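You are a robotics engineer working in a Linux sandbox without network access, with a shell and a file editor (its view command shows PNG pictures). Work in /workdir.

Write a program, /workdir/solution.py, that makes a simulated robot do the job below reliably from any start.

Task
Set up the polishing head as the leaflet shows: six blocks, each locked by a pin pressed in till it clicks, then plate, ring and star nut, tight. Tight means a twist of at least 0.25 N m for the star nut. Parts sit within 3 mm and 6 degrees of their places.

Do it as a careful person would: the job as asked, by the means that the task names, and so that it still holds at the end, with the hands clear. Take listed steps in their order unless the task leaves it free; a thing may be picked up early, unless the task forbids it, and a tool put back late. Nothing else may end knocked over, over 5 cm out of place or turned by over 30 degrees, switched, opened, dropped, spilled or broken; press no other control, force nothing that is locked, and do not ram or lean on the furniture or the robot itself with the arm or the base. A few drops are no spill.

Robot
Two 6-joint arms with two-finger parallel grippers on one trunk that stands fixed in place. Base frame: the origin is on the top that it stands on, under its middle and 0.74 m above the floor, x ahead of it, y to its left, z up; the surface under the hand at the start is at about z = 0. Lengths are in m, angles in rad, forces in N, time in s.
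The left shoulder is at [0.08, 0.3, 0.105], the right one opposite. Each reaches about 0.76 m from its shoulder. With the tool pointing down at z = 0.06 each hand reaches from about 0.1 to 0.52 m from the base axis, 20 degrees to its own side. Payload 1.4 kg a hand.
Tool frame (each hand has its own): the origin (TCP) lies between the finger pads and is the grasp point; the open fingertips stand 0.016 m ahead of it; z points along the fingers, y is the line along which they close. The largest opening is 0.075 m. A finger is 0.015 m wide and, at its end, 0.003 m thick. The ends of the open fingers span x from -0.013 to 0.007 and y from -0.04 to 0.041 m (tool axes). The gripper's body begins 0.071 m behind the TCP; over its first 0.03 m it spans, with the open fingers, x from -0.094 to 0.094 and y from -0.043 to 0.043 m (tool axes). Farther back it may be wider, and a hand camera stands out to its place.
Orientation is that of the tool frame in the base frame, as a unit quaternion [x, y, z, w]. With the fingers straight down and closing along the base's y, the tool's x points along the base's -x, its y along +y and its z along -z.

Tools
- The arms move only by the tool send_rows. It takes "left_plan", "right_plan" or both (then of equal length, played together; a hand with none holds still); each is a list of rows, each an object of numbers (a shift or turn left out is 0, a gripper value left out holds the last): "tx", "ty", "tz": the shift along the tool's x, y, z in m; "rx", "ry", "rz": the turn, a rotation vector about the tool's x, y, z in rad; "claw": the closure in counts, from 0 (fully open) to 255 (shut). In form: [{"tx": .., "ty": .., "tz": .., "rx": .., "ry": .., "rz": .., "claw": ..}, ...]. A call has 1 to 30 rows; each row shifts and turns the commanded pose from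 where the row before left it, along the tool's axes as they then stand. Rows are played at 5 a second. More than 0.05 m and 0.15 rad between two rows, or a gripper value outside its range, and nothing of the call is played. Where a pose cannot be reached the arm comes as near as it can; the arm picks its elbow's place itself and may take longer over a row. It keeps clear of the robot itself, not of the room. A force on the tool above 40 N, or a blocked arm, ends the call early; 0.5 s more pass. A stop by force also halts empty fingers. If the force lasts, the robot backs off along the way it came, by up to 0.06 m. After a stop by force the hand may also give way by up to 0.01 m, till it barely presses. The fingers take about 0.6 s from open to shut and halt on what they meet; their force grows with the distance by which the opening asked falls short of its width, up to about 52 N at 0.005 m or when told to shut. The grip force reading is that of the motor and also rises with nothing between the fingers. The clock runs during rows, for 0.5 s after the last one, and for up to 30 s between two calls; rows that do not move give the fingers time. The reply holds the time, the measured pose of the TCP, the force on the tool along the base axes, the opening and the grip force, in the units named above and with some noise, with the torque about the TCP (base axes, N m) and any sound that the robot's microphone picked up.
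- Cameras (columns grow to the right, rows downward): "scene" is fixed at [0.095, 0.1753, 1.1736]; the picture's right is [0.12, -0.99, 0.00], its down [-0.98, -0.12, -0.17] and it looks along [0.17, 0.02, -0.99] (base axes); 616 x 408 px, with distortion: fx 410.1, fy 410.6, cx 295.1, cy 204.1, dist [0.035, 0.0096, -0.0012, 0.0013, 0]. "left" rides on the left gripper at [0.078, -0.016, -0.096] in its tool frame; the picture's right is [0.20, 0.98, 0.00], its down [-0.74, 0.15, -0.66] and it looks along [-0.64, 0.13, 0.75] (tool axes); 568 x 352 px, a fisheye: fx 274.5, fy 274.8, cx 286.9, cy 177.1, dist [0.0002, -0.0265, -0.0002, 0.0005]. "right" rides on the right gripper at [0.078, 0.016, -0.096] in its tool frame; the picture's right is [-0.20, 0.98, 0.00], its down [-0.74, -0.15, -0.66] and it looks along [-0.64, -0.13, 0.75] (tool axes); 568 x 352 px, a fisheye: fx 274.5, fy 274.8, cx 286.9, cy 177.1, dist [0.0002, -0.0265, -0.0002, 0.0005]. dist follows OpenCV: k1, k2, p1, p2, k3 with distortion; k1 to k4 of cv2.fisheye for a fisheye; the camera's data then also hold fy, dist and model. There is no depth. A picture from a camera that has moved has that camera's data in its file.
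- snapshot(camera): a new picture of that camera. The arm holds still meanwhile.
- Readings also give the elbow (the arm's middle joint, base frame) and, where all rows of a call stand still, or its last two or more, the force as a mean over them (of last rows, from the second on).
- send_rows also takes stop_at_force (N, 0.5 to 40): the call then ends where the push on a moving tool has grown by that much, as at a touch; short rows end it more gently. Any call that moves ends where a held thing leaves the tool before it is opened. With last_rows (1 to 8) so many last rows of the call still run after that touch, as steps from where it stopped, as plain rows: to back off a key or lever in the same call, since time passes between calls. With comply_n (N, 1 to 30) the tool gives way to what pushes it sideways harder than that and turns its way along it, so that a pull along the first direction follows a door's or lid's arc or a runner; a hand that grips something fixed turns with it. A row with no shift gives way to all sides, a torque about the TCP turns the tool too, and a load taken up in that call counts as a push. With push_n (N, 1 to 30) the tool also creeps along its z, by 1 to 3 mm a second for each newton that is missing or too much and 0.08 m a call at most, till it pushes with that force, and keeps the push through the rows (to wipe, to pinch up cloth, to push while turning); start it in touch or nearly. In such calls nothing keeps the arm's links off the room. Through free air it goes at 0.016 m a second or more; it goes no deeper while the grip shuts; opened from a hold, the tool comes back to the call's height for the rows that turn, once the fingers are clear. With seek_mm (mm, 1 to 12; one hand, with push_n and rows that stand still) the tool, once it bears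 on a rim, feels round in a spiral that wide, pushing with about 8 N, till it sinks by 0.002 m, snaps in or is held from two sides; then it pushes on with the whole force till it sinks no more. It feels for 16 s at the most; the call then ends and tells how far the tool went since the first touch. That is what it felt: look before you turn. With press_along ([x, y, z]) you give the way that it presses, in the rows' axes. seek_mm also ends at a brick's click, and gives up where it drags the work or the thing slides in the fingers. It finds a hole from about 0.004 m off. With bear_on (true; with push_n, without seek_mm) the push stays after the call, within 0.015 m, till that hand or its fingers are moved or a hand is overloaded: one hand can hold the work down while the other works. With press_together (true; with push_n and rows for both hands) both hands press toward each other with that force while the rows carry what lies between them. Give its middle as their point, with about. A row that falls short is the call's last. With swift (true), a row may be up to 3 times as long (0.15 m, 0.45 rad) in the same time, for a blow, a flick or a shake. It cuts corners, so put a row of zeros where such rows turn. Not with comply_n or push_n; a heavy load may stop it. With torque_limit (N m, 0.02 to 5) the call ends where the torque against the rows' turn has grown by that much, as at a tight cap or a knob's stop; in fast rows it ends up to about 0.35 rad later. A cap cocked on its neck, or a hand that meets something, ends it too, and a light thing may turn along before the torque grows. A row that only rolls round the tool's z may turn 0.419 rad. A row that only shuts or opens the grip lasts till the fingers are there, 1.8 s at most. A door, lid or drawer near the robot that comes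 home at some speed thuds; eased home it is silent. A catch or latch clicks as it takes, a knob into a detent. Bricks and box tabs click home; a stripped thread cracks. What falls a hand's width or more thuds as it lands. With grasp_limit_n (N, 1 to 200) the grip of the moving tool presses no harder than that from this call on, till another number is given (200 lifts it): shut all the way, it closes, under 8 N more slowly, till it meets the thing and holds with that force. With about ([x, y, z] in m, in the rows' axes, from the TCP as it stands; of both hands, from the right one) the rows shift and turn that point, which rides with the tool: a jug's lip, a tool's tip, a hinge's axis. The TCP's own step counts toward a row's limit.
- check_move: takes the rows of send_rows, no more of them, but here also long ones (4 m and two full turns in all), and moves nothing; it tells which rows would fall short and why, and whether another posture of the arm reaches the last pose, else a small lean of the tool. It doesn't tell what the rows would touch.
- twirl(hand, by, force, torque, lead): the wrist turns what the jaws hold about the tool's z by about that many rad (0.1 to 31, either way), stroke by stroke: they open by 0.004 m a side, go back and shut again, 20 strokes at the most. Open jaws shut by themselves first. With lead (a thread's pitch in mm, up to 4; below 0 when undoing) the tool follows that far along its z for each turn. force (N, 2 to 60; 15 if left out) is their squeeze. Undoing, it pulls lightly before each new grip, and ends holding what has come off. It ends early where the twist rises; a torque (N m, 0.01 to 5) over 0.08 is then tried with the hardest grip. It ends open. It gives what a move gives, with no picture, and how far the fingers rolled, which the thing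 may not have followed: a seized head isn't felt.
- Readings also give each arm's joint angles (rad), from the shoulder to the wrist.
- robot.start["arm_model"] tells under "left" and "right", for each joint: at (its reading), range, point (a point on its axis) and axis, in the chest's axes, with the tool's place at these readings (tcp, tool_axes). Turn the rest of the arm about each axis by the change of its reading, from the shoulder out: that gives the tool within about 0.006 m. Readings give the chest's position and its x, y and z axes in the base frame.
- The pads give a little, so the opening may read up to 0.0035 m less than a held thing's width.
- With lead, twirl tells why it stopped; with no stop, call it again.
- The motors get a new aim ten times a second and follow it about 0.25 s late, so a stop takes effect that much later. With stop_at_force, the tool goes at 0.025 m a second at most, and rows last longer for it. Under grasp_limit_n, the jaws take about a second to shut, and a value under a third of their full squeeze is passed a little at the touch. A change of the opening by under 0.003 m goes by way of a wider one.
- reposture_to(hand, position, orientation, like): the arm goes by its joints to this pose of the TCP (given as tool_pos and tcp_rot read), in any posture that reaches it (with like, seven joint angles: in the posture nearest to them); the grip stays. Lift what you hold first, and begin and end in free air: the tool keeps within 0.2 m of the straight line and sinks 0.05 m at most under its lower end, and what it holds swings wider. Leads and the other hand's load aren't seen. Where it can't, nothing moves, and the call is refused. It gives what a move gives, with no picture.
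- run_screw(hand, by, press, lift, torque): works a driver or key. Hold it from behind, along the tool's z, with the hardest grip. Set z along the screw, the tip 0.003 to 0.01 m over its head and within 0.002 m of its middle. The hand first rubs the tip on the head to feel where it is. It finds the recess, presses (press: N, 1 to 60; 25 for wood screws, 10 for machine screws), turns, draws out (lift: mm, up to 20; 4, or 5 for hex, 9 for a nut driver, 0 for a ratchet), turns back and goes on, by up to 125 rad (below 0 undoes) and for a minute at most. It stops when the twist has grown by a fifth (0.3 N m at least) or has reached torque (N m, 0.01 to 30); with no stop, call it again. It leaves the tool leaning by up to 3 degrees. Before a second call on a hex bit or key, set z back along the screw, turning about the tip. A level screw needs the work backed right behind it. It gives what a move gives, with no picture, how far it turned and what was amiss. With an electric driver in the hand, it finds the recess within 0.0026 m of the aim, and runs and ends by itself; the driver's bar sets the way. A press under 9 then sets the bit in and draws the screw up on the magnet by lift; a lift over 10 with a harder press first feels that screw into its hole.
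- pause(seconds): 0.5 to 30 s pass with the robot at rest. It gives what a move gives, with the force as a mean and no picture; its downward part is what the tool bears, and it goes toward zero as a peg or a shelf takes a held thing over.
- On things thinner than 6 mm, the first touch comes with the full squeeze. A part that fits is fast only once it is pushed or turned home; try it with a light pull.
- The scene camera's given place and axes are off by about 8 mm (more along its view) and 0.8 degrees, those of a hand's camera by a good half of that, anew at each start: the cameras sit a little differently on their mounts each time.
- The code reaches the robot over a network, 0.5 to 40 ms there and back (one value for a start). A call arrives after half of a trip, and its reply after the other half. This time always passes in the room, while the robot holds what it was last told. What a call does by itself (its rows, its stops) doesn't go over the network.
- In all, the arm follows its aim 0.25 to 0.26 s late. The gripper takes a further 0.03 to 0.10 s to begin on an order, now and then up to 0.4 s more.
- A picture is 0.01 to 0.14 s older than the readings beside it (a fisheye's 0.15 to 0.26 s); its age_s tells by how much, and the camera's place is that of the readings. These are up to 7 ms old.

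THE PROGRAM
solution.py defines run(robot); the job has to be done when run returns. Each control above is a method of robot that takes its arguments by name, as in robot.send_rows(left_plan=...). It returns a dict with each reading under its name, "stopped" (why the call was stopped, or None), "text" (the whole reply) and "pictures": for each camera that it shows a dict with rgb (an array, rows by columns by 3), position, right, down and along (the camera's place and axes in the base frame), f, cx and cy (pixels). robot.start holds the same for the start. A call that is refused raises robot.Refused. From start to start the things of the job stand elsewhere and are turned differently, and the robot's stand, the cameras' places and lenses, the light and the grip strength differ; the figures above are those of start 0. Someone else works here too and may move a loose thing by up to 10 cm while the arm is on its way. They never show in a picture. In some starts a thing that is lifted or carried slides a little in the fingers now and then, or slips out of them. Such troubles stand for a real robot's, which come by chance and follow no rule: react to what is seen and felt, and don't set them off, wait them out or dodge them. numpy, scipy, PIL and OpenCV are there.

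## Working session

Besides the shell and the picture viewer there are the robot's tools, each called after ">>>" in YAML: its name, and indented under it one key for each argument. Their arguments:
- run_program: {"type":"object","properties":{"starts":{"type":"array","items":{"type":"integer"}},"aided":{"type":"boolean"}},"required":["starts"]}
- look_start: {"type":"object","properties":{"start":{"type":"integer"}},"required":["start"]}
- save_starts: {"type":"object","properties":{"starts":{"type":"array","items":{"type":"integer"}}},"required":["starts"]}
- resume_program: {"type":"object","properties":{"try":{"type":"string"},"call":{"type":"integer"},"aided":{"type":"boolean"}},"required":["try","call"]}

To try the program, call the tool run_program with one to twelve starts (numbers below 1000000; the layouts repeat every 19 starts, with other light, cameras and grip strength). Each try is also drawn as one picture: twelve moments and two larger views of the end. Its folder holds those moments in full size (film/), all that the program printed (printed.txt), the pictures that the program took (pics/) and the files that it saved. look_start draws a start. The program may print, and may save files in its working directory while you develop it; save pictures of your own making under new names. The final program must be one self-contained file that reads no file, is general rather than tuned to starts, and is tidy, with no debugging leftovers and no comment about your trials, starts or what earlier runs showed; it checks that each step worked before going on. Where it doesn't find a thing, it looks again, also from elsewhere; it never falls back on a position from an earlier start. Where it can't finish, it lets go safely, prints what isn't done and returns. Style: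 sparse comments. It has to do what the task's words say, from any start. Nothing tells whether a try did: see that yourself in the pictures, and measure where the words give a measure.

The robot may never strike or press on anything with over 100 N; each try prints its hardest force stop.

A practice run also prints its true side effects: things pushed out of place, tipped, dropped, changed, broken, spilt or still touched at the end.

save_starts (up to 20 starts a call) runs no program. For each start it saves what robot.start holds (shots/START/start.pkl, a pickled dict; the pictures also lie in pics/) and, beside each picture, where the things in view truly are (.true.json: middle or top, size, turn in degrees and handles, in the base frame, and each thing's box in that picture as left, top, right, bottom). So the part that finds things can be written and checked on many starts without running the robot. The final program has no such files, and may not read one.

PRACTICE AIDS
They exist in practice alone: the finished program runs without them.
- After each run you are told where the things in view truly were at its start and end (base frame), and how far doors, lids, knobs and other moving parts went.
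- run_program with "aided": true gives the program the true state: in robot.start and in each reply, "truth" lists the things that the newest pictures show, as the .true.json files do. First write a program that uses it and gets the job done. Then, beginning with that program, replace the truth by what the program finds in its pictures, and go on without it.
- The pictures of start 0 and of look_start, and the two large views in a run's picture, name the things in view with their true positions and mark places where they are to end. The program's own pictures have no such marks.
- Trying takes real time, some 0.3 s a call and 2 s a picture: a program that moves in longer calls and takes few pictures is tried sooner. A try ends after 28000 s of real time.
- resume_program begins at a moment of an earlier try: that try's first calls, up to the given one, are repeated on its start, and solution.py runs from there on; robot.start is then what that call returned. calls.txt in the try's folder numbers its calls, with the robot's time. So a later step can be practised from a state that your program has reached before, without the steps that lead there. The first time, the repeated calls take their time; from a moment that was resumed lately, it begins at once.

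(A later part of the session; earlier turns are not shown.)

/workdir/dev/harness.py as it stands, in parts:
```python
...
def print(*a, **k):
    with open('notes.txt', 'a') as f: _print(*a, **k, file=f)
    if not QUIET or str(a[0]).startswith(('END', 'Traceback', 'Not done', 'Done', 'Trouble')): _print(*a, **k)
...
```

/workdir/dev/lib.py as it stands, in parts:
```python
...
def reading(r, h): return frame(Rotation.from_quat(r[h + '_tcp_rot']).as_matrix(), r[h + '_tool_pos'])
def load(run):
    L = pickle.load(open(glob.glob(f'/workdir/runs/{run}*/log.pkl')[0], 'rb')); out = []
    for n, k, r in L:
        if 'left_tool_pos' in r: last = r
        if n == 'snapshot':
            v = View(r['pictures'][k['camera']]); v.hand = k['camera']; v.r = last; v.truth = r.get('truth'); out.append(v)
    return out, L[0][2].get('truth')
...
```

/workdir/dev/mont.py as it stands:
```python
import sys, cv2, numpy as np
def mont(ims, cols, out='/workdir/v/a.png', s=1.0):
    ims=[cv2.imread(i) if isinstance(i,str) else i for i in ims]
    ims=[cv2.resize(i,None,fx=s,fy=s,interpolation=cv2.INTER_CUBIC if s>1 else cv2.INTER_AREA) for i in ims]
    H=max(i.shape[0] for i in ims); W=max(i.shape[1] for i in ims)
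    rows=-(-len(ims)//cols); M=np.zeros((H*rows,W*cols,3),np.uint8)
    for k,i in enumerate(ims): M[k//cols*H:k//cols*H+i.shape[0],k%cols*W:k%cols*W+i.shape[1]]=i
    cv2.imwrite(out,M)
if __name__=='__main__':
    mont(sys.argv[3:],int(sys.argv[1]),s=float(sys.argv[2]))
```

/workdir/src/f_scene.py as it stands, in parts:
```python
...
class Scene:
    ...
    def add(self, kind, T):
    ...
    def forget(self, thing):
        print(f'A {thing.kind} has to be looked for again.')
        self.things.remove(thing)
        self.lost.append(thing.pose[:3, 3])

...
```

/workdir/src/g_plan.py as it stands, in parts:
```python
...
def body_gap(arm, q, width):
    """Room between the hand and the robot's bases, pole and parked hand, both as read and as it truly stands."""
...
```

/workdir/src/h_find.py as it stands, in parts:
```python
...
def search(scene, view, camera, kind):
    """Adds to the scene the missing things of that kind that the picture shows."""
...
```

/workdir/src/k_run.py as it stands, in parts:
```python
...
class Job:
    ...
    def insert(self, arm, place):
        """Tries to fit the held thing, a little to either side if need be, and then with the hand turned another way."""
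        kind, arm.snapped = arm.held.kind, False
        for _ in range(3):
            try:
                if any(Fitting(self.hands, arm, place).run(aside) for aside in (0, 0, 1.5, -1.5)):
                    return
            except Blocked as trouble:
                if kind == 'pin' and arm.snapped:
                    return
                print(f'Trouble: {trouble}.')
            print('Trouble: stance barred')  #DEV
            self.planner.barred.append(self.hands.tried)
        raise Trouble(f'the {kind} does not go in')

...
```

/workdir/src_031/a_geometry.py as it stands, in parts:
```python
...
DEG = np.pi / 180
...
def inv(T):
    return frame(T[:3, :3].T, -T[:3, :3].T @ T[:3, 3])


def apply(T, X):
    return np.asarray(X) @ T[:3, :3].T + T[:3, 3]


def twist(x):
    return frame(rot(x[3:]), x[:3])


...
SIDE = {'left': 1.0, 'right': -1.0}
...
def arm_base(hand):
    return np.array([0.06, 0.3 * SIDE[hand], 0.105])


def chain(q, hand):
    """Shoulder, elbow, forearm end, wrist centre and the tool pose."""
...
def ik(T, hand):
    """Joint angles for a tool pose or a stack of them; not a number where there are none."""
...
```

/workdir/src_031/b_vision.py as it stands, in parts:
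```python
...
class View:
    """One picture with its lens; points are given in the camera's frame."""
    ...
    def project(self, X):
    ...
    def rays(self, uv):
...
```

```bash
cd /workdir && cat > dev/q1.py <<'EOF'
import sys; sys.path.insert(0,'/workdir/dev')
from lib import *
for d in sorted(glob.glob(f'/workdir/runs/{sys.argv[1]}_start*')):
    L=pickle.load(open(d+'/log.pkl','rb')); seen=set()
    for i,(n,k,r) in enumerate(L):
        if 'left_tool_pos' in r: last=r
        t=r.get('text','')
        if (n=='check_move' and 'fall short' in t) or 'refused' in r or (n=='send_rows' and ('out of reach' in t or (r['stopped'] and 'torque_limit' not in k))):
            h='left' if 'left_plan' in k or k.get('hand')=='left' else 'right'
            msg=r.get('refused') or ' | '.join(l for l in t.split('\n') if not l.startswith(('left_','right_','chest','t:')))
            if msg in seen: continue
            seen.add(msg); print(d[-8:],i,n,h,len(k.get(h+'_plan',[])),last[h+'_tool_pos'],msg[:420])
EOF
python3 dev/q1.py 035
```

```text
5_start0 302 check_move right 30 [0.364, -0.2276, 0.1278] right hand would fall short: row 28 (row 28: the arm would meet the other arm; short by 0.004 m and 0.017 rad; no clear posture reaches the last pose from here; it does with the tool turned by [0.227, 0.052, 0.122] rad about the base axes)
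_start12 443 send_rows right 10 [0.1973, 0.1714, 0.083] right hand out of reach, approached as far as the arm can: row 5 (row 5: the arm would meet the other arm; short by 0.004 m and 0.017 rad) | right joints allow a turn about the tool's z of: [0.0, -0.349]
_start12 445 check_move right 30 [0.1984, 0.172, 0.0828] right hand would fall short: row 5, 6 (row 5: the arm would meet the other arm; short by 0.01 m and 0.017 rad; another posture of the arm reaches the last pose)
_start12 447 check_move right 30 [0.1987, 0.1718, 0.0826] right hand would fall short: row 5, 6 (row 5: the arm would meet the other arm; short by 0.004 m and 0.017 rad; another posture of the arm reaches the last pose)
_start14 315 check_move right 8 [0.1667, 0.2219, 0.1603] right hand would fall short: row 1 (row 1: the arm would meet the other arm; short by 0.009 m and 0.035 rad; another posture of the arm reaches the last pose)
_start14 317 check_move right 7 [0.167, 0.2211, 0.159] right hand would fall short: row 1, 2, 3 (row 1: the arm would meet the other arm; short by 0.006 m and 0.035 rad; no clear posture reaches the last pose from here; it does with the tool turned by [0.052, 0.227, 0.14] rad about the base axes)
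_start15 251 check_move left 30 [0.4148, 0.1009, 0.1332] left hand would fall short: row 24, 25, 26, 27, 28 (row 24: the arm would meet the other arm; short by 0.011 m and 0.052 rad; no clear posture reaches the last pose from here; it does with the tool turned by [0.0, -0.262, 0.052] rad about the base axes)
_start17 527 check_move right 17 [0.1876, 0.0394, 0.1424] right hand would fall short: row 11, 12, 13 (row 11: the arm would meet the other arm; short by 0.005 m and 0.035 rad; no clear posture reaches the last pose from here; it does with the tool turned by [0.227, 0.052, 0.122] rad about the base axes)
5_start6 295 check_move right 28 [0.3001, -0.2302, 0.1662] right hand would fall short: row 23, 24, 25 (row 23: the arm would meet the other arm; short by 0.004 m and 0.017 rad; no clear posture reaches the last pose from here; it does with the tool turned by [0.227, 0.052, 0.122] rad about the base axes)
```

```bash
cd /workdir && cat > dev/q2.py <<'EOF'
import sys,re; sys.path.insert(0,'/workdir/dev')
from lib import *
def Q(r,h):
    a,s=r[h+'_joint angles'],SIDE[h]; return np.array([-s*a[0],a[1],a[3],a[4],s*(a[5]-np.pi/2),s*a[6]])
def segs(q,h):
    sh,el,en,wr,T=chain(q,h); b=arm_base(h)
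    return {'base':(b*[1,1,0],b),'upper':(sh,el),'fore':(el,en),'wrist':(en,wr),'hand':(wr,apply(T,[-.044,0,-.07])),'fing':(apply(T,[-.044,0,-.07]),T[:3,3]),'cam':(apply(T,[.078,0,-.096]),apply(T,[.078,0,-.11]))}
def sd(a,b):
    A=np.linspace(*a,20);B=np.linspace(*b,20); return np.linalg.norm(A[:,None]-B,axis=2).min()
for run in sys.argv[1:]:
  for d in sorted(glob.glob(f'/workdir/runs/{run}_start*')):
    L=pickle.load(open(d+'/log.pkl','rb')); seen=set()
    for i,(n,k,r) in enumerate(L):
        if 'left_tool_pos' in r and n!='check_move': prev,last=(last if i else r),r
        t=r.get('text','')
        m=re.search(r'\(row (\d+): the arm would meet (the other arm|[^;]*); short by ([\d.]+)',t)
        if m and n=='check_move' and m.group(0) not in seen:
            seen.add(m.group(0)); h='left' if 'left_plan' in k else 'right'; o='left' if h=='right' else 'right'
            T=reading(last,h)
            for row in k[h+'_plan'][:int(m.group(1))]: T=T@twist(np.array([row.get(x,0) for x in('tx','ty','tz','rx','ry','rz')]))
            q=ik(T,h); A,B=segs(q,h),segs(Q(last,o),o)
            D=sorted((sd(A[a],B[b]),a,b) for a in A for b in B)[:3]
            print(d[-11:],i,h,m.group(2),m.group(3),T[:3,3],(q/DEG).round(),(Q(last,o)/DEG).round(),[(a,b,round(x,3)) for x,a,b in D], 'gap',round(body_gap(SimpleNamespace(hand=h,true_joints=lambda q:q),q,0.017),3))
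EOF
python3 dev/q2.py 035 031
```

```text
/035_start0 302 right the other arm 0.004 [0.215 0.212 0.148] [ 85.  nan  nan  nan -25. 108.] [ 45. -14. 112.  69.   0.   0.] [('base', 'base', np.float64(0.6)), ('base', 'upper', np.float64(0.604)), ('base', 'fore', np.float64(0.624))] gap nan
035_start12 445 right the other arm 0.01 [0.197 0.172 0.146] [ 86.  44.  47.  82. -23.  93.] [ 45. -15. 112.  68.  -0.  -1.] [('hand', 'upper', np.float64(0.132)), ('wrist', 'upper', np.float64(0.132)), ('wrist', 'fore', np.float64(0.135))] gap 0.048
035_start12 447 right the other arm 0.004 [0.198 0.171 0.146] [ 86.  44.  46.  82. -23.  93.] [ 45. -15. 112.  68.  -0.  -1.] [('hand', 'upper', np.float64(0.133)), ('wrist', 'upper', np.float64(0.133)), ('wrist', 'fore', np.float64(0.135))] gap 0.05
035_start14 315 right the other arm 0.009 [0.16  0.222 0.175] [ 81.  44.  36.  68. -16. -38.] [ 45. -14. 112.  69.   1.  -1.] [('fing', 'upper', np.float64(0.127)), ('hand', 'upper', np.float64(0.141)), ('wrist', 'upper', np.float64(0.145))] gap 0.052
035_start14 317 right the other arm 0.006 [0.166 0.222 0.169] [ 82.  46.  33.  70. -19. -40.] [ 45. -14. 112.  69.   1.  -1.] [('fing', 'upper', np.float64(0.131)), ('hand', 'upper', np.float64(0.14)), ('wrist', 'upper', np.float64(0.14))] gap 0.051
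035_start15 251 left the other arm 0.011 [ 0.158 -0.158  0.153] [-88.  38.  51.  80.  14. -77.] [-46. -15. 113.  68.  -0.   1.] [('hand', 'upper', np.float64(0.139)), ('wrist', 'upper', np.float64(0.139)), ('wrist', 'fore', np.float64(0.141))] gap 0.048
035_start17 527 right the other arm 0.005 [0.203 0.176 0.148] [ 85.  45.  43.  84. -22.  99.] [ 45. -14. 112.  68.   1.   1.] [('hand', 'upper', np.float64(0.135)), ('wrist', 'upper', np.float64(0.135)), ('wrist', 'fore', np.float64(0.137))] gap 0.056
/035_start6 295 right the other arm 0.004 [0.202 0.174 0.147] [ 86.  46.  44.  85. -25. 102.] [ 45. -14. 112.  68.  -0.  -0.] [('wrist', 'upper', np.float64(0.132)), ('hand', 'upper', np.float64(0.132)), ('wrist', 'fore', np.float64(0.133))] gap 0.051
/031_start6 286 left the other arm 0.004 [ 0.166 -0.294  0.088] [-79.  48.  53.  35.  -3.  -3.] [-17. -15. 112.  66.  -1.   3.] [('fing', 'cam', np.float64(0.082)), ('hand', 'cam', np.float64(0.082)), ('fing', 'upper', np.float64(0.087))] gap -0.001
/031_start6 293 left the other arm 0.01 [ 0.166 -0.294  0.095] [-82.  48.  51.  37.   8.   8.] [-17. -15. 112.  65.  -1.   2.] [('fing', 'cam', np.float64(0.08)), ('hand', 'cam', np.float64(0.08)), ('fing', 'upper', np.float64(0.087))] gap -0.011
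/031_start6 310 left the other arm 0.011 [ 0.163 -0.292  0.106] [-83.  51.  44.  44.  15.  18.] [-17. -15. 112.  65.  -1.   2.] [('fing', 'cam', np.float64(0.076)), ('hand', 'cam', np.float64(0.076)), ('fing', 'upper', np.float64(0.085))] gap -0.017
/031_start6 324 left the other arm 0.008 [ 0.122 -0.252  0.149] [-85.  38.  55.  46.   5.   7.] [-17. -15. 112.  67.  -1.   1.] [('fing', 'upper', np.float64(0.074)), ('fing', 'base', np.float64(0.09)), ('hand', 'upper', np.float64(0.092))] gap -0.008
/031_start6 671 left the other arm 0.005 [ 0.166 -0.293  0.088] [-79.  49.  52.  36.  -3.  -3.] [-17. -14. 112.  66.  -1.   2.] [('fing', 'cam', np.float64(0.083)), ('hand', 'cam', np.float64(0.083)), ('fing', 'upper', np.float64(0.088))] gap 0.0
```

View /workdir/runs/035_start12/film.png

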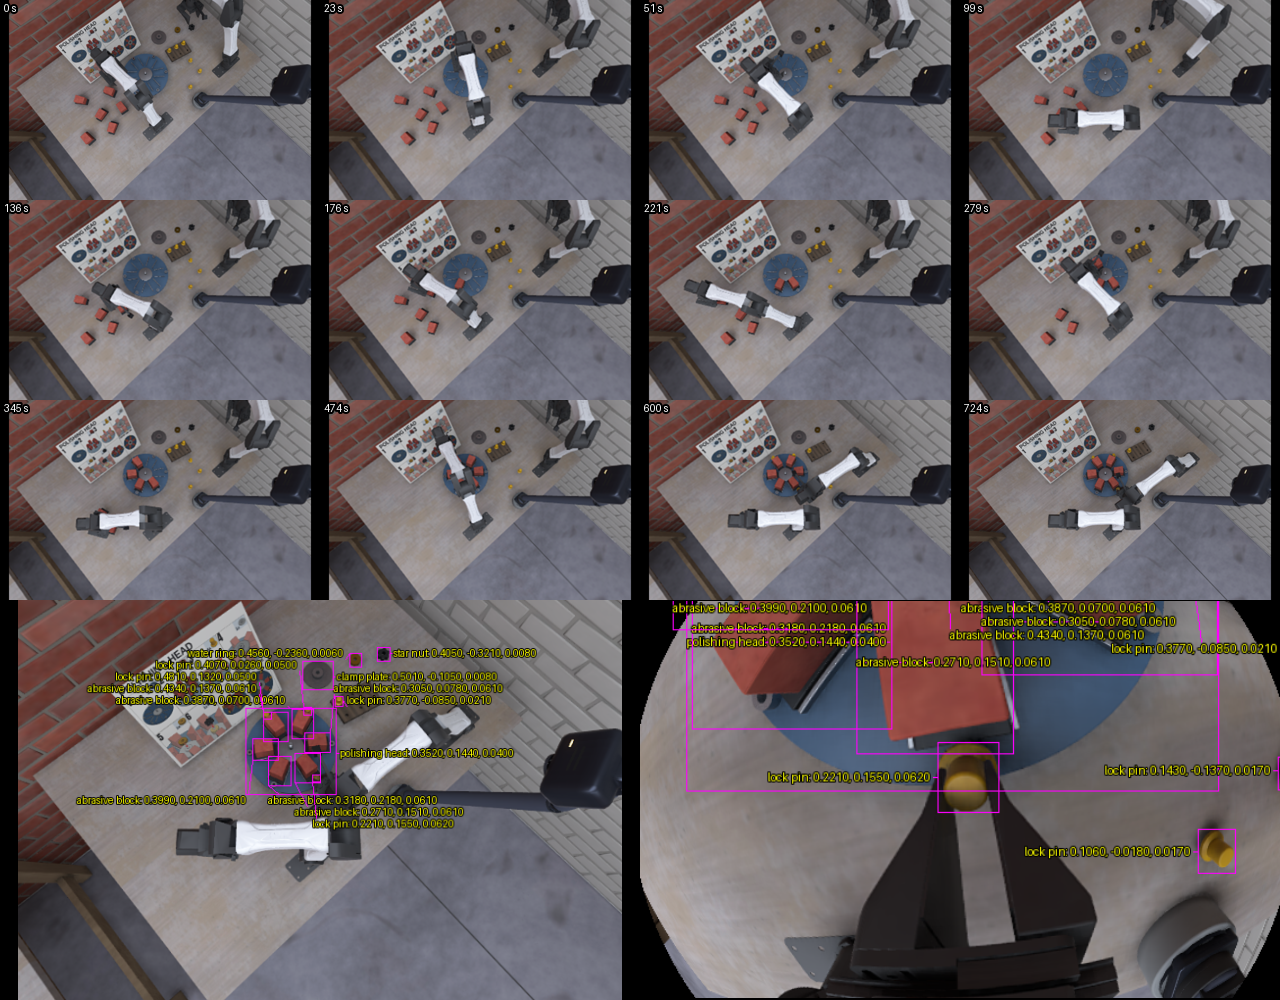

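```bash
cd /workdir && ls shots | head -30; cat > /tmp/a.py <<'EOF'
import sys; sys.path.insert(0,'/workdir/dev')
from lib import *
ims=[]
for s in (0,2,6,13,16,17):
    st=pickle.load(open(f'shots/{s}/start.pkl','rb')); v=View(st['pictures']['scene']); im=v.rgb[...,::-1].astype(np.uint8).copy()
    for y in (-0.9,-0.75,-0.6,0.6,0.75,0.9):
        for x in (-0.1,0.06,0.3):
            u=v.project(apply(inv(v.given),[[x,y,0]]))[0]; cv2.circle(im,(int(u[0]),int(u[1])),3,(0,0,255),-1)
    ims.append(im)
cv2.imwrite('v/a.png',np.vstack([np.hstack(ims[i:i+2]) for i in (0,2,4)]))
EOF
python3 /tmp/a.py
```

```text
0
1
10
11
12
13
14
15
16
17
18
2
21
3
4
40
5
6
7
8
9
```

View /workdir/v/a.png

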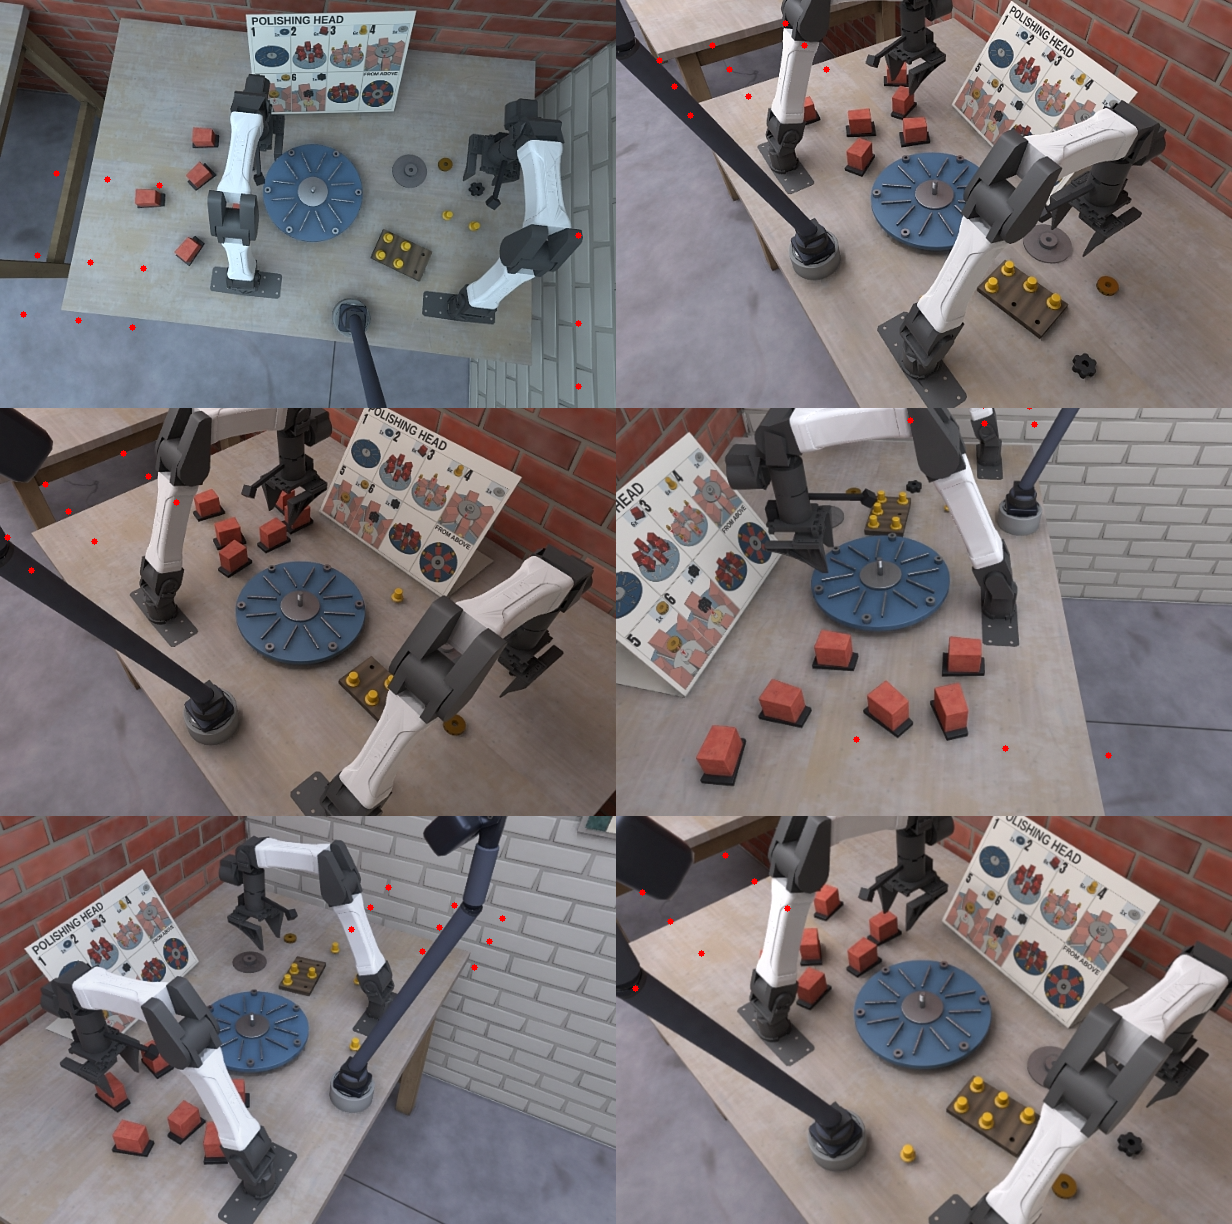

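```bash
cd /workdir && cat > /tmp/a.py <<'EOF'
import sys; sys.path.insert(0,'/workdir/dev')
from lib import *
def hit(s,pts,z):
    st=pickle.load(open(f'shots/{s}/start.pkl','rb')); v=View(st['pictures']['scene']); d=v.rays(pts)@v.given[:3,:3].T; e=v.given[:3,3]
    print(s,z,(e+d*((z-e[2])/d[:,2])[:,None]).round(3).tolist())
hit(0,[[470,400],[470,365]],-0.74); hit(0,[[531,364],[535,62],[62,310]],0)
hit(13,[[1060-616,597-408],[1228-616,603-408]],-0.74); hit(13,[[1036-616,440-408],[1100-616,810-408]],0)
hit(16,[[425,1095-816],[610,1160-816]],-0.74); hit(16,[[470,957-816],[255,880-816]],0)
EOF
python3 /tmp/a.py
```

```text
0 -0.74 [[-0.341, -0.637, -0.74], [-0.199, -0.632, -0.74]]
0 0 [[-0.061, -0.479, 0.0], [0.813, -0.467, 0.0], [-0.077, 0.8, 0.0]]
13 -0.74 [[-0.332, -0.602, -0.74], [-1.008, -0.612, -0.74]]
13 0 [[-0.096, -0.489, 0.0], [-0.07, 0.69, 0.0]]
16 -0.74 [[-0.03, -0.708, -0.74], [-0.702, -0.753, -0.74]]
16 0 [[-0.073, -0.642, 0.0], [0.739, -0.714, 0.0]]
```

```bash
cd /workdir && for s in 0 1 2 4 6 12 13 14 15 16 17 18; do echo "== $s"; grep -E "MOVE pin|Trouble|looked for|found pin True" runs/035_start$s/notes.txt | sed -e 's/0.0178//; s/MOVE pin//; s/Trouble: //; s/has to be looked for again/lost/' | uniq -c | cut -c6-90 | head -$([ $s = 0 ] && echo 3 || echo 36); done
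```

```text
== 0
 1  286 421.1 [ 0.29 -0.33  0.  ] right 2 tilt 25 
 1 the right arm cannot go that way.
 1 stance barred
== 1
 1 A block lost.
 1 the block has been moved.
 1  257 390.3 [ 0.28 -0.11  0.  ] left 5 tilt 15 
 1  297 456.8 [ 0.33 -0.05  0.  ] left 2 tilt 12 
 1  334 522.7 [ 0.39 -0.25  0.  ] right 4 tilt 12 
 1  375 593.9 [ 0.33 -0.1   0.  ] left 0 tilt 15 
 1  417 657.6 [ 0.27 -0.05  0.01] left 1 tilt 8 
 1  460 719.9 [ 0.16 -0.12  0.  ] left 3 tilt 8 
== 2
 1    found pin True [0.62 0.2  0.02] 52 0.89 16
 1 A block lost.
 1 A pin lost.
 1 the block has been moved.
 1    found pin True [0.62 0.18 0.02] 50 0.89 16
 1  271 414.9 [ 0.34 -0.36  0.  ] right 0 tilt 22 
 1 the pin cannot be fitted as it is held.
 1  357 555.1 [ 0.33 -0.31  0.  ] right 5 tilt 8 
 1  397 625.6 [ 0.32 -0.25  0.  ] right 4 tilt 0 
 1  433 684.8 [ 0.27 -0.26  0.  ] right 3 tilt 0 
 1  475 753.4 [ 0.2  -0.22  0.  ] left 1 tilt 30 
 1  521 830.1 [ 0.41 -0.44 -0.  ] right 2 tilt 8 
 1 A pin lost.
 1 no pin is found that can be put in place.
 1    found pin True [0.62 0.18 0.02] 52 0.89 16
 1 A pin lost.
 1 no pin is found that can be put in place.
 1    found pin True [0.62 0.18 0.02] 51 0.89 16
 1 A pin lost.
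 1 no pin is found that can be put in place.
 1    found pin True [0.62 0.18 0.02] 52 0.83 15
 1 A pin lost.
 1 no pin is found that can be put in place.
 1    found pin True [ 0.13 -0.22  0.02] 19 0.68 17
 1  654 1079.6 [ 0.13 -0.22  0.02] right None tilt 88 
 1  675 1115.1 [ 0.14 -0.12  0.02] left 0 tilt 60 
 2 stance barred
 1 the pin cannot be fitted as it is held.
14 no spot to put the pin down.
== 4
 1  243 358.2 [ 0.3  -0.14  0.  ] left 5 tilt 22 
 1  280 416.0 [ 0.36 -0.1   0.  ] left 0 tilt 15 
 1  321 479.6 [ 0.35 -0.15  0.  ] left 2 tilt 30 
 1  360 541.2 [ 0.35 -0.2   0.  ] right 4 tilt 12 
 1  397 596.5 [ 0.08 -0.07 -0.  ] right 3 tilt 12 
 1 no clear way for the right arm.
 1  397 596.5 [ 0.08 -0.07 -0.  ] right 3 tilt 12 
 1 no clear way for the right arm.
 1  397 596.5 [ 0.08 -0.07 -0.  ] right 3 tilt 30 
 1 A pin lost.
 1 the pin has been moved.
 1    found pin True [ 0.13 -0.14  0.02] 127 0.87 20
 1  423 654.4 [ 0.13 -0.14  0.02] right None tilt 102 
 1  451 701.7 [ 0.22 -0.04  0.02] left 3 tilt 60 
 3 stance barred
 1 the pin does not go in.
16 no spot to put the pin down.
== 6
 1  278 419.8 [ 0.18 -0.29  0.  ] right 2 tilt 25 
 1 the right arm cannot go that way.
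 1 stance barred
 1 the pin cannot be fitted as it is held.
 1  306 480.1 [ 0.51 -0.01 -0.  ] right 2 tilt 30 
 1  347 554.0 [ 0.4  -0.23  0.  ] right 5 tilt 12 
 1  382 612.4 [ 0.27 -0.16  0.01] left 0 tilt 15 
 1  428 683.0 [ 0.32 -0.36 -0.  ] right 4 tilt 12 
 1  465 739.9 [ 0.33 -0.16  0.  ] right 3 tilt 0 
 1  503 794.7 [ 0.27 -0.11  0.01] left 1 tilt 8 
== 12
 1    found pin True [0.62 0.37 0.02] 52 0.79 15
 1 A pin lost.
 1    found pin True [0.62 0.35 0.02] 50 0.84 16
 1  282 425.9 [ 0.23 -0.15  0.  ] left 0 tilt 15 
 1  319 491.9 [ 0.34 -0.2   0.  ] right 5 tilt 12 
 1  357 559.6 [ 0.36 -0.15  0.  ] right 3 tilt 12 
 1 stance barred
 1 the right arm was stopped.
 1 stance barred
 1 the pin cannot be fitted as it is held.
19 the right arm cannot go that way.
== 13
 1  277 419.1 [ 0.17 -0.04  0.  ] left 2 tilt 0 
 1  316 487.4 [0.35 0.05 0.  ] left 3 tilt 0 
 1  357 552.0 [ 0.35 -0.05  0.  ] left 5 tilt 15 
 1  396 609.8 [ 0.29 -0.05  0.  ] left 0 tilt 15 
 1  436 662.0 [ 0.35 -0.    0.  ] left 4 tilt 15 
 1  475 715.6 [0.3  0.06 0.01] left 1 tilt 0 
 1 A ring lost.
 3 the ring does not sit in its place.
== 14
 1  296 452.1 [ 0.34 -0.28  0.  ] right 2 tilt 30 
 1 the right arm cannot go that way.
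 1 stance barred
 1 the right arm cannot go that way.
 1 stance barred
 1  343 530.6 [ 0.17 -0.1   0.  ] left 5 tilt 15 
 1  386 608.0 [ 0.1 -0.1  0. ] left 1 tilt 8 
 1  428 673.9 [ 0.1  -0.03  0.  ] left 3 tilt 12 
 1 no clear way for the left arm.
 1  454 720.2 [0.34 0.38 0.  ] left 3 tilt 8 
 1  492 782.0 [ 0.32 -0.1   0.  ] left 4 tilt 15 
 1  532 840.1 [ 0.32 -0.05  0.  ] left 0 tilt 15 
== 15
 1  250 368.9 [ 0.12 -0.16  0.  ] left 2 tilt 12 
 1 the left arm cannot go that way.
 1  252 384.8 [ 0.12 -0.16  0.  ] left 2 tilt 12 
 1  295 456.0 [ 0.17 -0.18  0.  ] left 5 tilt 15 
 1  336 524.5 [ 0.16 -0.06  0.  ] left 0 tilt 8 
 1  378 586.8 [ 0.14 -0.11  0.01] left 4 tilt 8 
 1  418 646.3 [ 0.21 -0.07  0.01] left 3 tilt 8 
 1  456 699.1 [ 0.19 -0.12  0.01] left 1 tilt 8 
== 16
 2 A block lost.
 1 A holder lost.
 1  286 451.6 [ 0.28 -0.49  0.  ] right 0 tilt 15 
 1  328 526.2 [ 0.33 -0.28  0.  ] right 2 tilt 8 
 1  368 593.8 [ 0.15 -0.38  0.  ] right 4 tilt 12 
 1  409 658.5 [ 0.33 -0.33  0.  ] right 3 tilt 8 
 1  450 720.9 [ 0.05 -0.14  0.  ] left 1 tilt 0 
 1  497 794.6 [ 0.28 -0.34  0.01] right 5 tilt 0 
== 17
 1    found pin True [0.62 0.25 0.02] 51 0.84 16
 1  245 366.6 [ 0.22 -0.15  0.  ] left 5 tilt 15 
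 1  284 432.8 [ 0.28 -0.14  0.  ] left 0 tilt 15 
 1  327 503.6 [ 0.29 -0.2   0.  ] right 4 tilt 12 
 1  370 575.4 [ 0.21 -0.1   0.01] left 3 tilt 8 
 1  415 643.8 [ 0.27 -0.09  0.01] left 1 tilt 8 
 1 A pin lost.
 1 no pin is found that can be put in place.
 1    found pin True [0.62 0.24 0.02] 53 0.89 16
 1 A pin lost.
 1 no pin is found that can be put in place.
 1    found pin True [0.62 0.24 0.02] 55 0.79 15
 1 A pin lost.
 1 no pin is found that can be put in place.
 1  507 805.5 [ 0.08 -0.1  -0.  ] left 2 tilt 12 
 1 no clear way for the left arm.
 1  507 805.5 [ 0.08 -0.1  -0.  ] left 2 tilt 12 
 1 no clear way for the left arm.
 1  507 805.5 [ 0.08 -0.1  -0.  ] left 2 tilt 12 
 1 no clear way for the left arm.
 1  507 805.5 [ 0.08 -0.1  -0.  ] left 2 tilt 12 
 1 no clear way for the left arm.
 1  507 805.5 [ 0.08 -0.1  -0.  ] left 2 tilt 12 
 1 no clear way for the left arm.
 1  507 805.5 [ 0.08 -0.1  -0.  ] right 2 tilt 25 
 1 the right arm cannot go that way.
 1 stance barred
 1 the pin cannot be fitted as it is held.
 1  539 876.8 [ 0.32 -0.26  0.  ] right 2 tilt 30 
 1 A pin lost.
 1    found pin True [ 0.34 -0.23  0.02] 130 1.0 23
 1 the pin has been moved.
== 18
 1 A block lost.
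 1 the block has been moved.
 1 A holder lost.
 1  252 381.7 [ 0.12 -0.01  0.  ] left 2 tilt 12 
 1  291 450.0 [ 0.27 -0.14  0.  ] left 5 tilt 15 
 1  333 519.4 [ 0.38 -0.07  0.  ] left 0 tilt 15 
 1  371 579.5 [ 0.32 -0.14  0.  ] right 3 tilt 30 
 1  410 640.8 [ 0.39 -0.02  0.  ] left 4 tilt 15 
 1  451 702.8 [ 0.27 -0.03  0.01] left 1 tilt 0 
```

```bash
cd /workdir && cat dev/n2.py; awk '/MOVE pin 357/{f=1} f' runs/035_start12/notes.txt | cut -c1-170 | head -48; python3 dev/n2.py 035_start12 right 376 398
```

```text
from k1 import *
def trace(run,hand,a,b):
    log=rawlog(run); cmd=None; q0=None
    for n,(name,kw,r) in enumerate(log):
        if 'left_tool_pos' not in r: continue
        q=qof(r,hand)
        if name=='reposture_to' and kw['hand']==hand: cmd=frame(Rotation.from_quat(kw['orientation']).as_matrix(),kw['position'])
        if name=='send_rows' and hand+'_plan' in kw:
            c0=ik(cmd,hand)
            for row in kw[hand+'_plan']: cmd=cmd@twist(np.array([row.get(k,0) for k in ('tx','ty','tz','rx','ry','rz')]))
            if a<=n<=b:
                c=ik(cmd,hand); print(n,len(kw[hand+'_plan']),'dcmd',(c-c0)/DEG,'dq',(q-q0)/DEG,'lag',(c-q)/DEG,'dtip',((fk(q,hand)-fk(q0,hand))[:3,3]/MM).round(1))
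        q0=q
        if n==b: print('q',q/DEG,fk(q,hand)[:3,3],'yaw',yaw_of(fk(q,hand)@frame(DOWN,[0,0,0]))/DEG)
if __name__=='__main__':
    np.set_printoptions(precision=2,suppress=True,linewidth=220,formatter={'float':lambda x:'%5.2f'%x})
    trace(sys.argv[1],sys.argv[2],int(sys.argv[3]),int(sys.argv[4]))
MOVE pin 357 559.6 [ 0.36 -0.15  0.  ] right 3 tilt 12 0.0178
  [360] look right 0.5s he0:0.95/0 ho8:0.99/1 pi10:1.00/1 pi9:0.97/1 pi13:0.97/1 bl6:1.00/1 pl1:1.00/1 nu12:0.91/0 bl4:0.85/0!
  [366] look right 0.3s ho8:0.97/1 pi10:1.00/1 pi9:1.00/1 pi13:1.00/0 pl1:1.00/0 ri11:0.88/0 nu12:0.97/0
   grip miss [ 0.5 -0.2  0.1  0.2  0.2  0.1] gap 8.2
   width 0.0165
  [374] look right 0.5s he0:0.78/2 pi10:0.95/1 bl2:0.86/1 bl5:1.00/0 bl3:1.00/1 pi7:0.93/1 ho8:1.00/0
  [379] look right 0.3s he0:0.90/1 pi10:0.86/0 bl2:1.00/2 bl5:1.00/0 bl3:1.00/1 pi7:0.90/1
     hover 599.9 [ 7.9 -0.9 11.7 -0.1 -0.6 -0.2]
  [381] look right 0.6s he0:0.87/1 pi10:1.00/1 bl2:0.95/2 bl5:1.00/1 bl3:0.98/1 pi7:0.94/0 ho8:1.00/0!
     seen 602.8 [-3.5 -0.8  5.4 -0.1 12.4  0.2]
     settled 602.8 [-3.5 -0.8  5.4 -0.1 12.4  0.2]
     down 605.0 [-2.9 -0.5  1.2  0.5 13.1  0.1]
     slid 606.4 [ 1.9 -2.3 -0.1 -0.1 13.  -0.3]
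     upright 609.1 [ 1.2 -1.8 -0.8 -0.7  0.1 -0.1]
  [385] look right 0.4s he0:0.95/1 pi10:0.89/0 bl2:0.98/2 bl5:1.00/1 bl3:1.00/1 pi7:0.92/0
     seen 609.1 [ 0.8 -0.5 -1.1 -0.3 -0.1 -0.2]
  [388] look right 0.3s he0:0.86/1 pi10:0.91/0 bl2:0.89/1 bl5:1.00/0 bl3:1.00/1 pi7:0.93/1 ho8:1.00/0
  [393] look right 0.4s he0:0.91/0 pi10:0.89/0 bl2:1.00/2 bl5:1.00/0 bl3:1.00/1 pi7:0.87/0
     hover 617.0 [ 8.3 -2.1 12.   0.2 -0.2  0.4]
  [395] look right 0.5s he0:0.85/1 pi10:1.00/1 bl2:0.90/2 bl5:1.00/1 bl3:0.97/1 pi7:0.93/0 ho8:1.00/0!
     seen 620.0 [-4.8  0.3  4.6  0.  12.7 -0.3]
     settled 623.2 [-2.9  0.2  4.2 -0.1 12.7 -0.3]
     down 624.8 [-2.4  0.2  1.4  0.2 12.6 -0.1]
     slid 626.1 [ 1.9 -1.6  0.8 -0.3 13.5  0.2]
     upright 628.9 [ 0.5 -1.5 -0.8 -0.9  0.1  0. ]
  [401] look right 0.4s he0:0.94/1 pi10:0.93/1 bl2:0.98/2 bl5:1.00/1 bl3:1.00/1 pi7:1.00/0
     seen 628.9 [ 0.8 -0.4 -1.  -0.6 -0.1  0.2]
  [404] look right 0.4s he0:0.92/1 pi10:0.89/0 bl2:0.88/1 bl5:1.00/0 bl3:1.00/0 pi7:0.92/0 ho8:1.00/0
  [409] look right 0.4s he0:0.89/1 pi10:0.91/0 bl2:1.00/1 bl5:1.00/0 bl3:1.00/1 pi7:0.87/0
     hover 636.8 [ 8.2 -0.8 13.5  0.1 -0.2  0.1]
  [411] look right 0.4s he0:0.83/0 pi10:1.00/0 bl2:0.91/1 bl5:1.00/1 bl3:0.97/1 pi7:0.94/0 ho8:1.00/0
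     seen 639.9 [-2.7  0.9  5.7 -0.2 12.9  0.1]
     settled 639.9 [-2.7  0.9  5.7 -0.2 12.9  0.1]
     down 641.9 [-2.3  1.3  2.2  0.4 13.5  0.3]
     down 643.4 [-4.1  1.4  2.2  0.8 14.7  0.4]
     slid 645.0 [ 2.1 -2.1  1.9 -1.1 13.2 -0.1]
     upright 647.8 [ 1.1 -1.7  0.3 -0.5  0.2  0. ]
  [416] look right 0.4s he0:0.94/1 pi10:1.00/0 bl2:0.98/1 bl5:1.00/1 bl3:1.00/1 pi7:0.96/0
     seen 647.8 [ 0.9 -0.4 -0.5 -0.2  0.1 -0.1]
  [419] look right 0.4s he0:0.90/1 pi10:0.93/0 bl2:0.86/1 bl5:1.00/0 bl3:1.00/0 pi7:0.93/0 ho8:1.00/0
  [424] look right 0.4s he0:0.89/1 pi10:0.93/0 bl2:0.94/1 bl5:1.00/0 bl3:1.00/1 pi7:0.87/0
     hover 655.7 [ 8.6 -2.  13.1  0.1  0.1  0.1]
  [426] look right 0.4s he0:0.90/1 pi10:1.00/0 bl2:0.91/1 bl5:1.00/1 bl3:0.95/1 pi7:0.94/0 ho8:1.00/0!
     seen 658.7 [-2.4 -0.7  4.7 -0.1 12.8 -0. ]
     settled 663.1 [-2.8 -2.3  4.3 -0.5 12.8  0.2]
     down 664.7 [-1.9 -2.9  2.  -0.2 12.9  0.5]
     down 666.2 [-4.3 -1.8  2.7 -0.2 13.1  0.3]
     slid 667.8 [ 1.9 -1.8  0.6  0.1 13.3  0.1]Traceback (most recent call last):
  File "/workdir/dev/n2.py", line 1, in <module>
    from k1 import *
  File "/workdir/dev/k1.py", line 4, in <module>
    RESUME=None; exec(open('harness.py').read()); print=_print
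                      ~~~~^^^^^^^^^^^^^^
FileNotFoundError: [Errno 2] No such file or directory: 'harness.py'
```

```bash
cd /workdir/dev && python3 n2.py 035_start12 right 380 400; cd .. ; python3 -c "
import cv2,numpy as np
ims=[cv2.resize(cv2.imread(f'runs/035_start12/fit_{n:04d}.jpg')[0:440,280:900],None,fx=1,fy=1) for n in (381,385,401,416)]
cv2.imwrite('v/a.png',np.vstack([np.hstack(ims[:2]),np.hstack(ims[2:])]))"
```

```text
380 10 dcmd [ 3.58 -2.22 10.80 -10.44 -13.37 -2.60] dq [ 3.50 -2.01 10.31 -10.31 -13.18 -2.29] lag [ 0.52 -1.47  0.71 -0.65 -1.33 -0.97] dtip [ 4.50 -0.60 -8.80]
382 5 dcmd [-0.10  4.15 -0.11  0.01  0.22  0.20] dq [ 0.29  0.80  0.29 -0.29 -0.74 -0.40] lag [ 0.13  1.88  0.31 -0.36 -0.36 -0.37] dtip [-0.60 -0.40 -6.30]
383 4 dcmd [ 1.40 -3.06  2.30 -0.25  4.42 -1.14] dq [ 0.69 -0.17  0.40 -0.40  0.52 -1.09] lag [ 0.84 -1.01  2.21 -0.21  3.55 -0.43] dtip [-6.70  0.90 -1.40]
384 11 dcmd [-6.37  4.55 -9.94  8.57 12.27  5.97] dq [-5.27  1.49 -7.39  7.10 13.12  4.70] lag [-0.25  2.06 -0.34  1.25  2.69  0.85] dtip [10.20 -0.10  0.30]
387 12 dcmd [ 1.93 -3.19 -15.67 12.98 -4.50 -2.60] dq [ 1.49  0.00 -16.10 14.50 -1.03 -1.20] lag [ 0.19 -1.14  0.10 -0.26 -0.78 -0.55] dtip [-9.70 -0.10 72.80]
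390 8 dcmd [-1.06 -0.03  7.65 -6.12  1.32  1.67] dq [-0.52  0.40  6.70 -5.39  0.11  0.69] lag [-0.35 -1.57  1.04 -1.00  0.43  0.43] dtip [ 4.00  0.30 -33.40]
392 6 dcmd [-0.01 -0.34  5.48 -4.99  0.00 -1.44] dq [ 0.00 -0.29  5.90 -5.39  0.11 -0.17] lag [-0.36 -1.63  0.62 -0.60  0.32 -0.84] dtip [-0.20  0.20 -24.10]
394 10 dcmd [ 4.32 -2.13 10.88 -10.65 -14.43 -2.76] dq [ 3.50 -2.01 10.71 -10.60 -13.12 -2.92] lag [ 0.46 -1.76  0.78 -0.65 -1.00 -0.68] dtip [ 4.00 -1.70 -10.20]
396 4 dcmd [ 0.10  0.13 -0.09  0.10  1.29  0.12] dq [ 0.34 -0.11  0.06 -0.11  0.00 -0.17] lag [ 0.21 -1.51  0.64 -0.43  0.29 -0.39] dtip [-2.80  0.90  0.70]
397 4 dcmd [-0.98 -0.01  0.04  0.72  0.28  1.15] dq [-0.40  0.00  0.23  0.00  0.11  0.06] lag [-0.37 -1.52  0.45  0.28  0.46  0.71] dtip [ 3.00 -1.80 -1.40]
398 5 dcmd [ 0.07  4.16  0.01  0.01 -0.19 -0.20] dq [ 0.06  0.52  0.11 -0.11  0.00  0.11] lag [-0.35  2.12  0.34  0.40  0.27  0.40] dtip [-0.50 -0.10 -4.60]
399 4 dcmd [ 2.18 -3.07  2.15 -0.97  1.95 -1.81] dq [ 1.15 -0.52  1.26 -1.20 -0.63 -0.69] lag [ 0.68 -0.43  1.24  0.64  2.85 -0.72] dtip [-7.90  1.20 -0.30]
400 11 dcmd [-6.30  4.68 -10.31  8.85 13.76  5.75] dq [-5.44  1.72 -7.96  7.51 13.81  4.41] lag [-0.18  2.52 -1.11  1.98  2.80  0.62] dtip [10.30  0.80 -0.50]
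q [81.88 39.42 66.12 66.29 -11.81 110.12] [ 0.20  0.17  0.08] yaw -168.8485977060456
```

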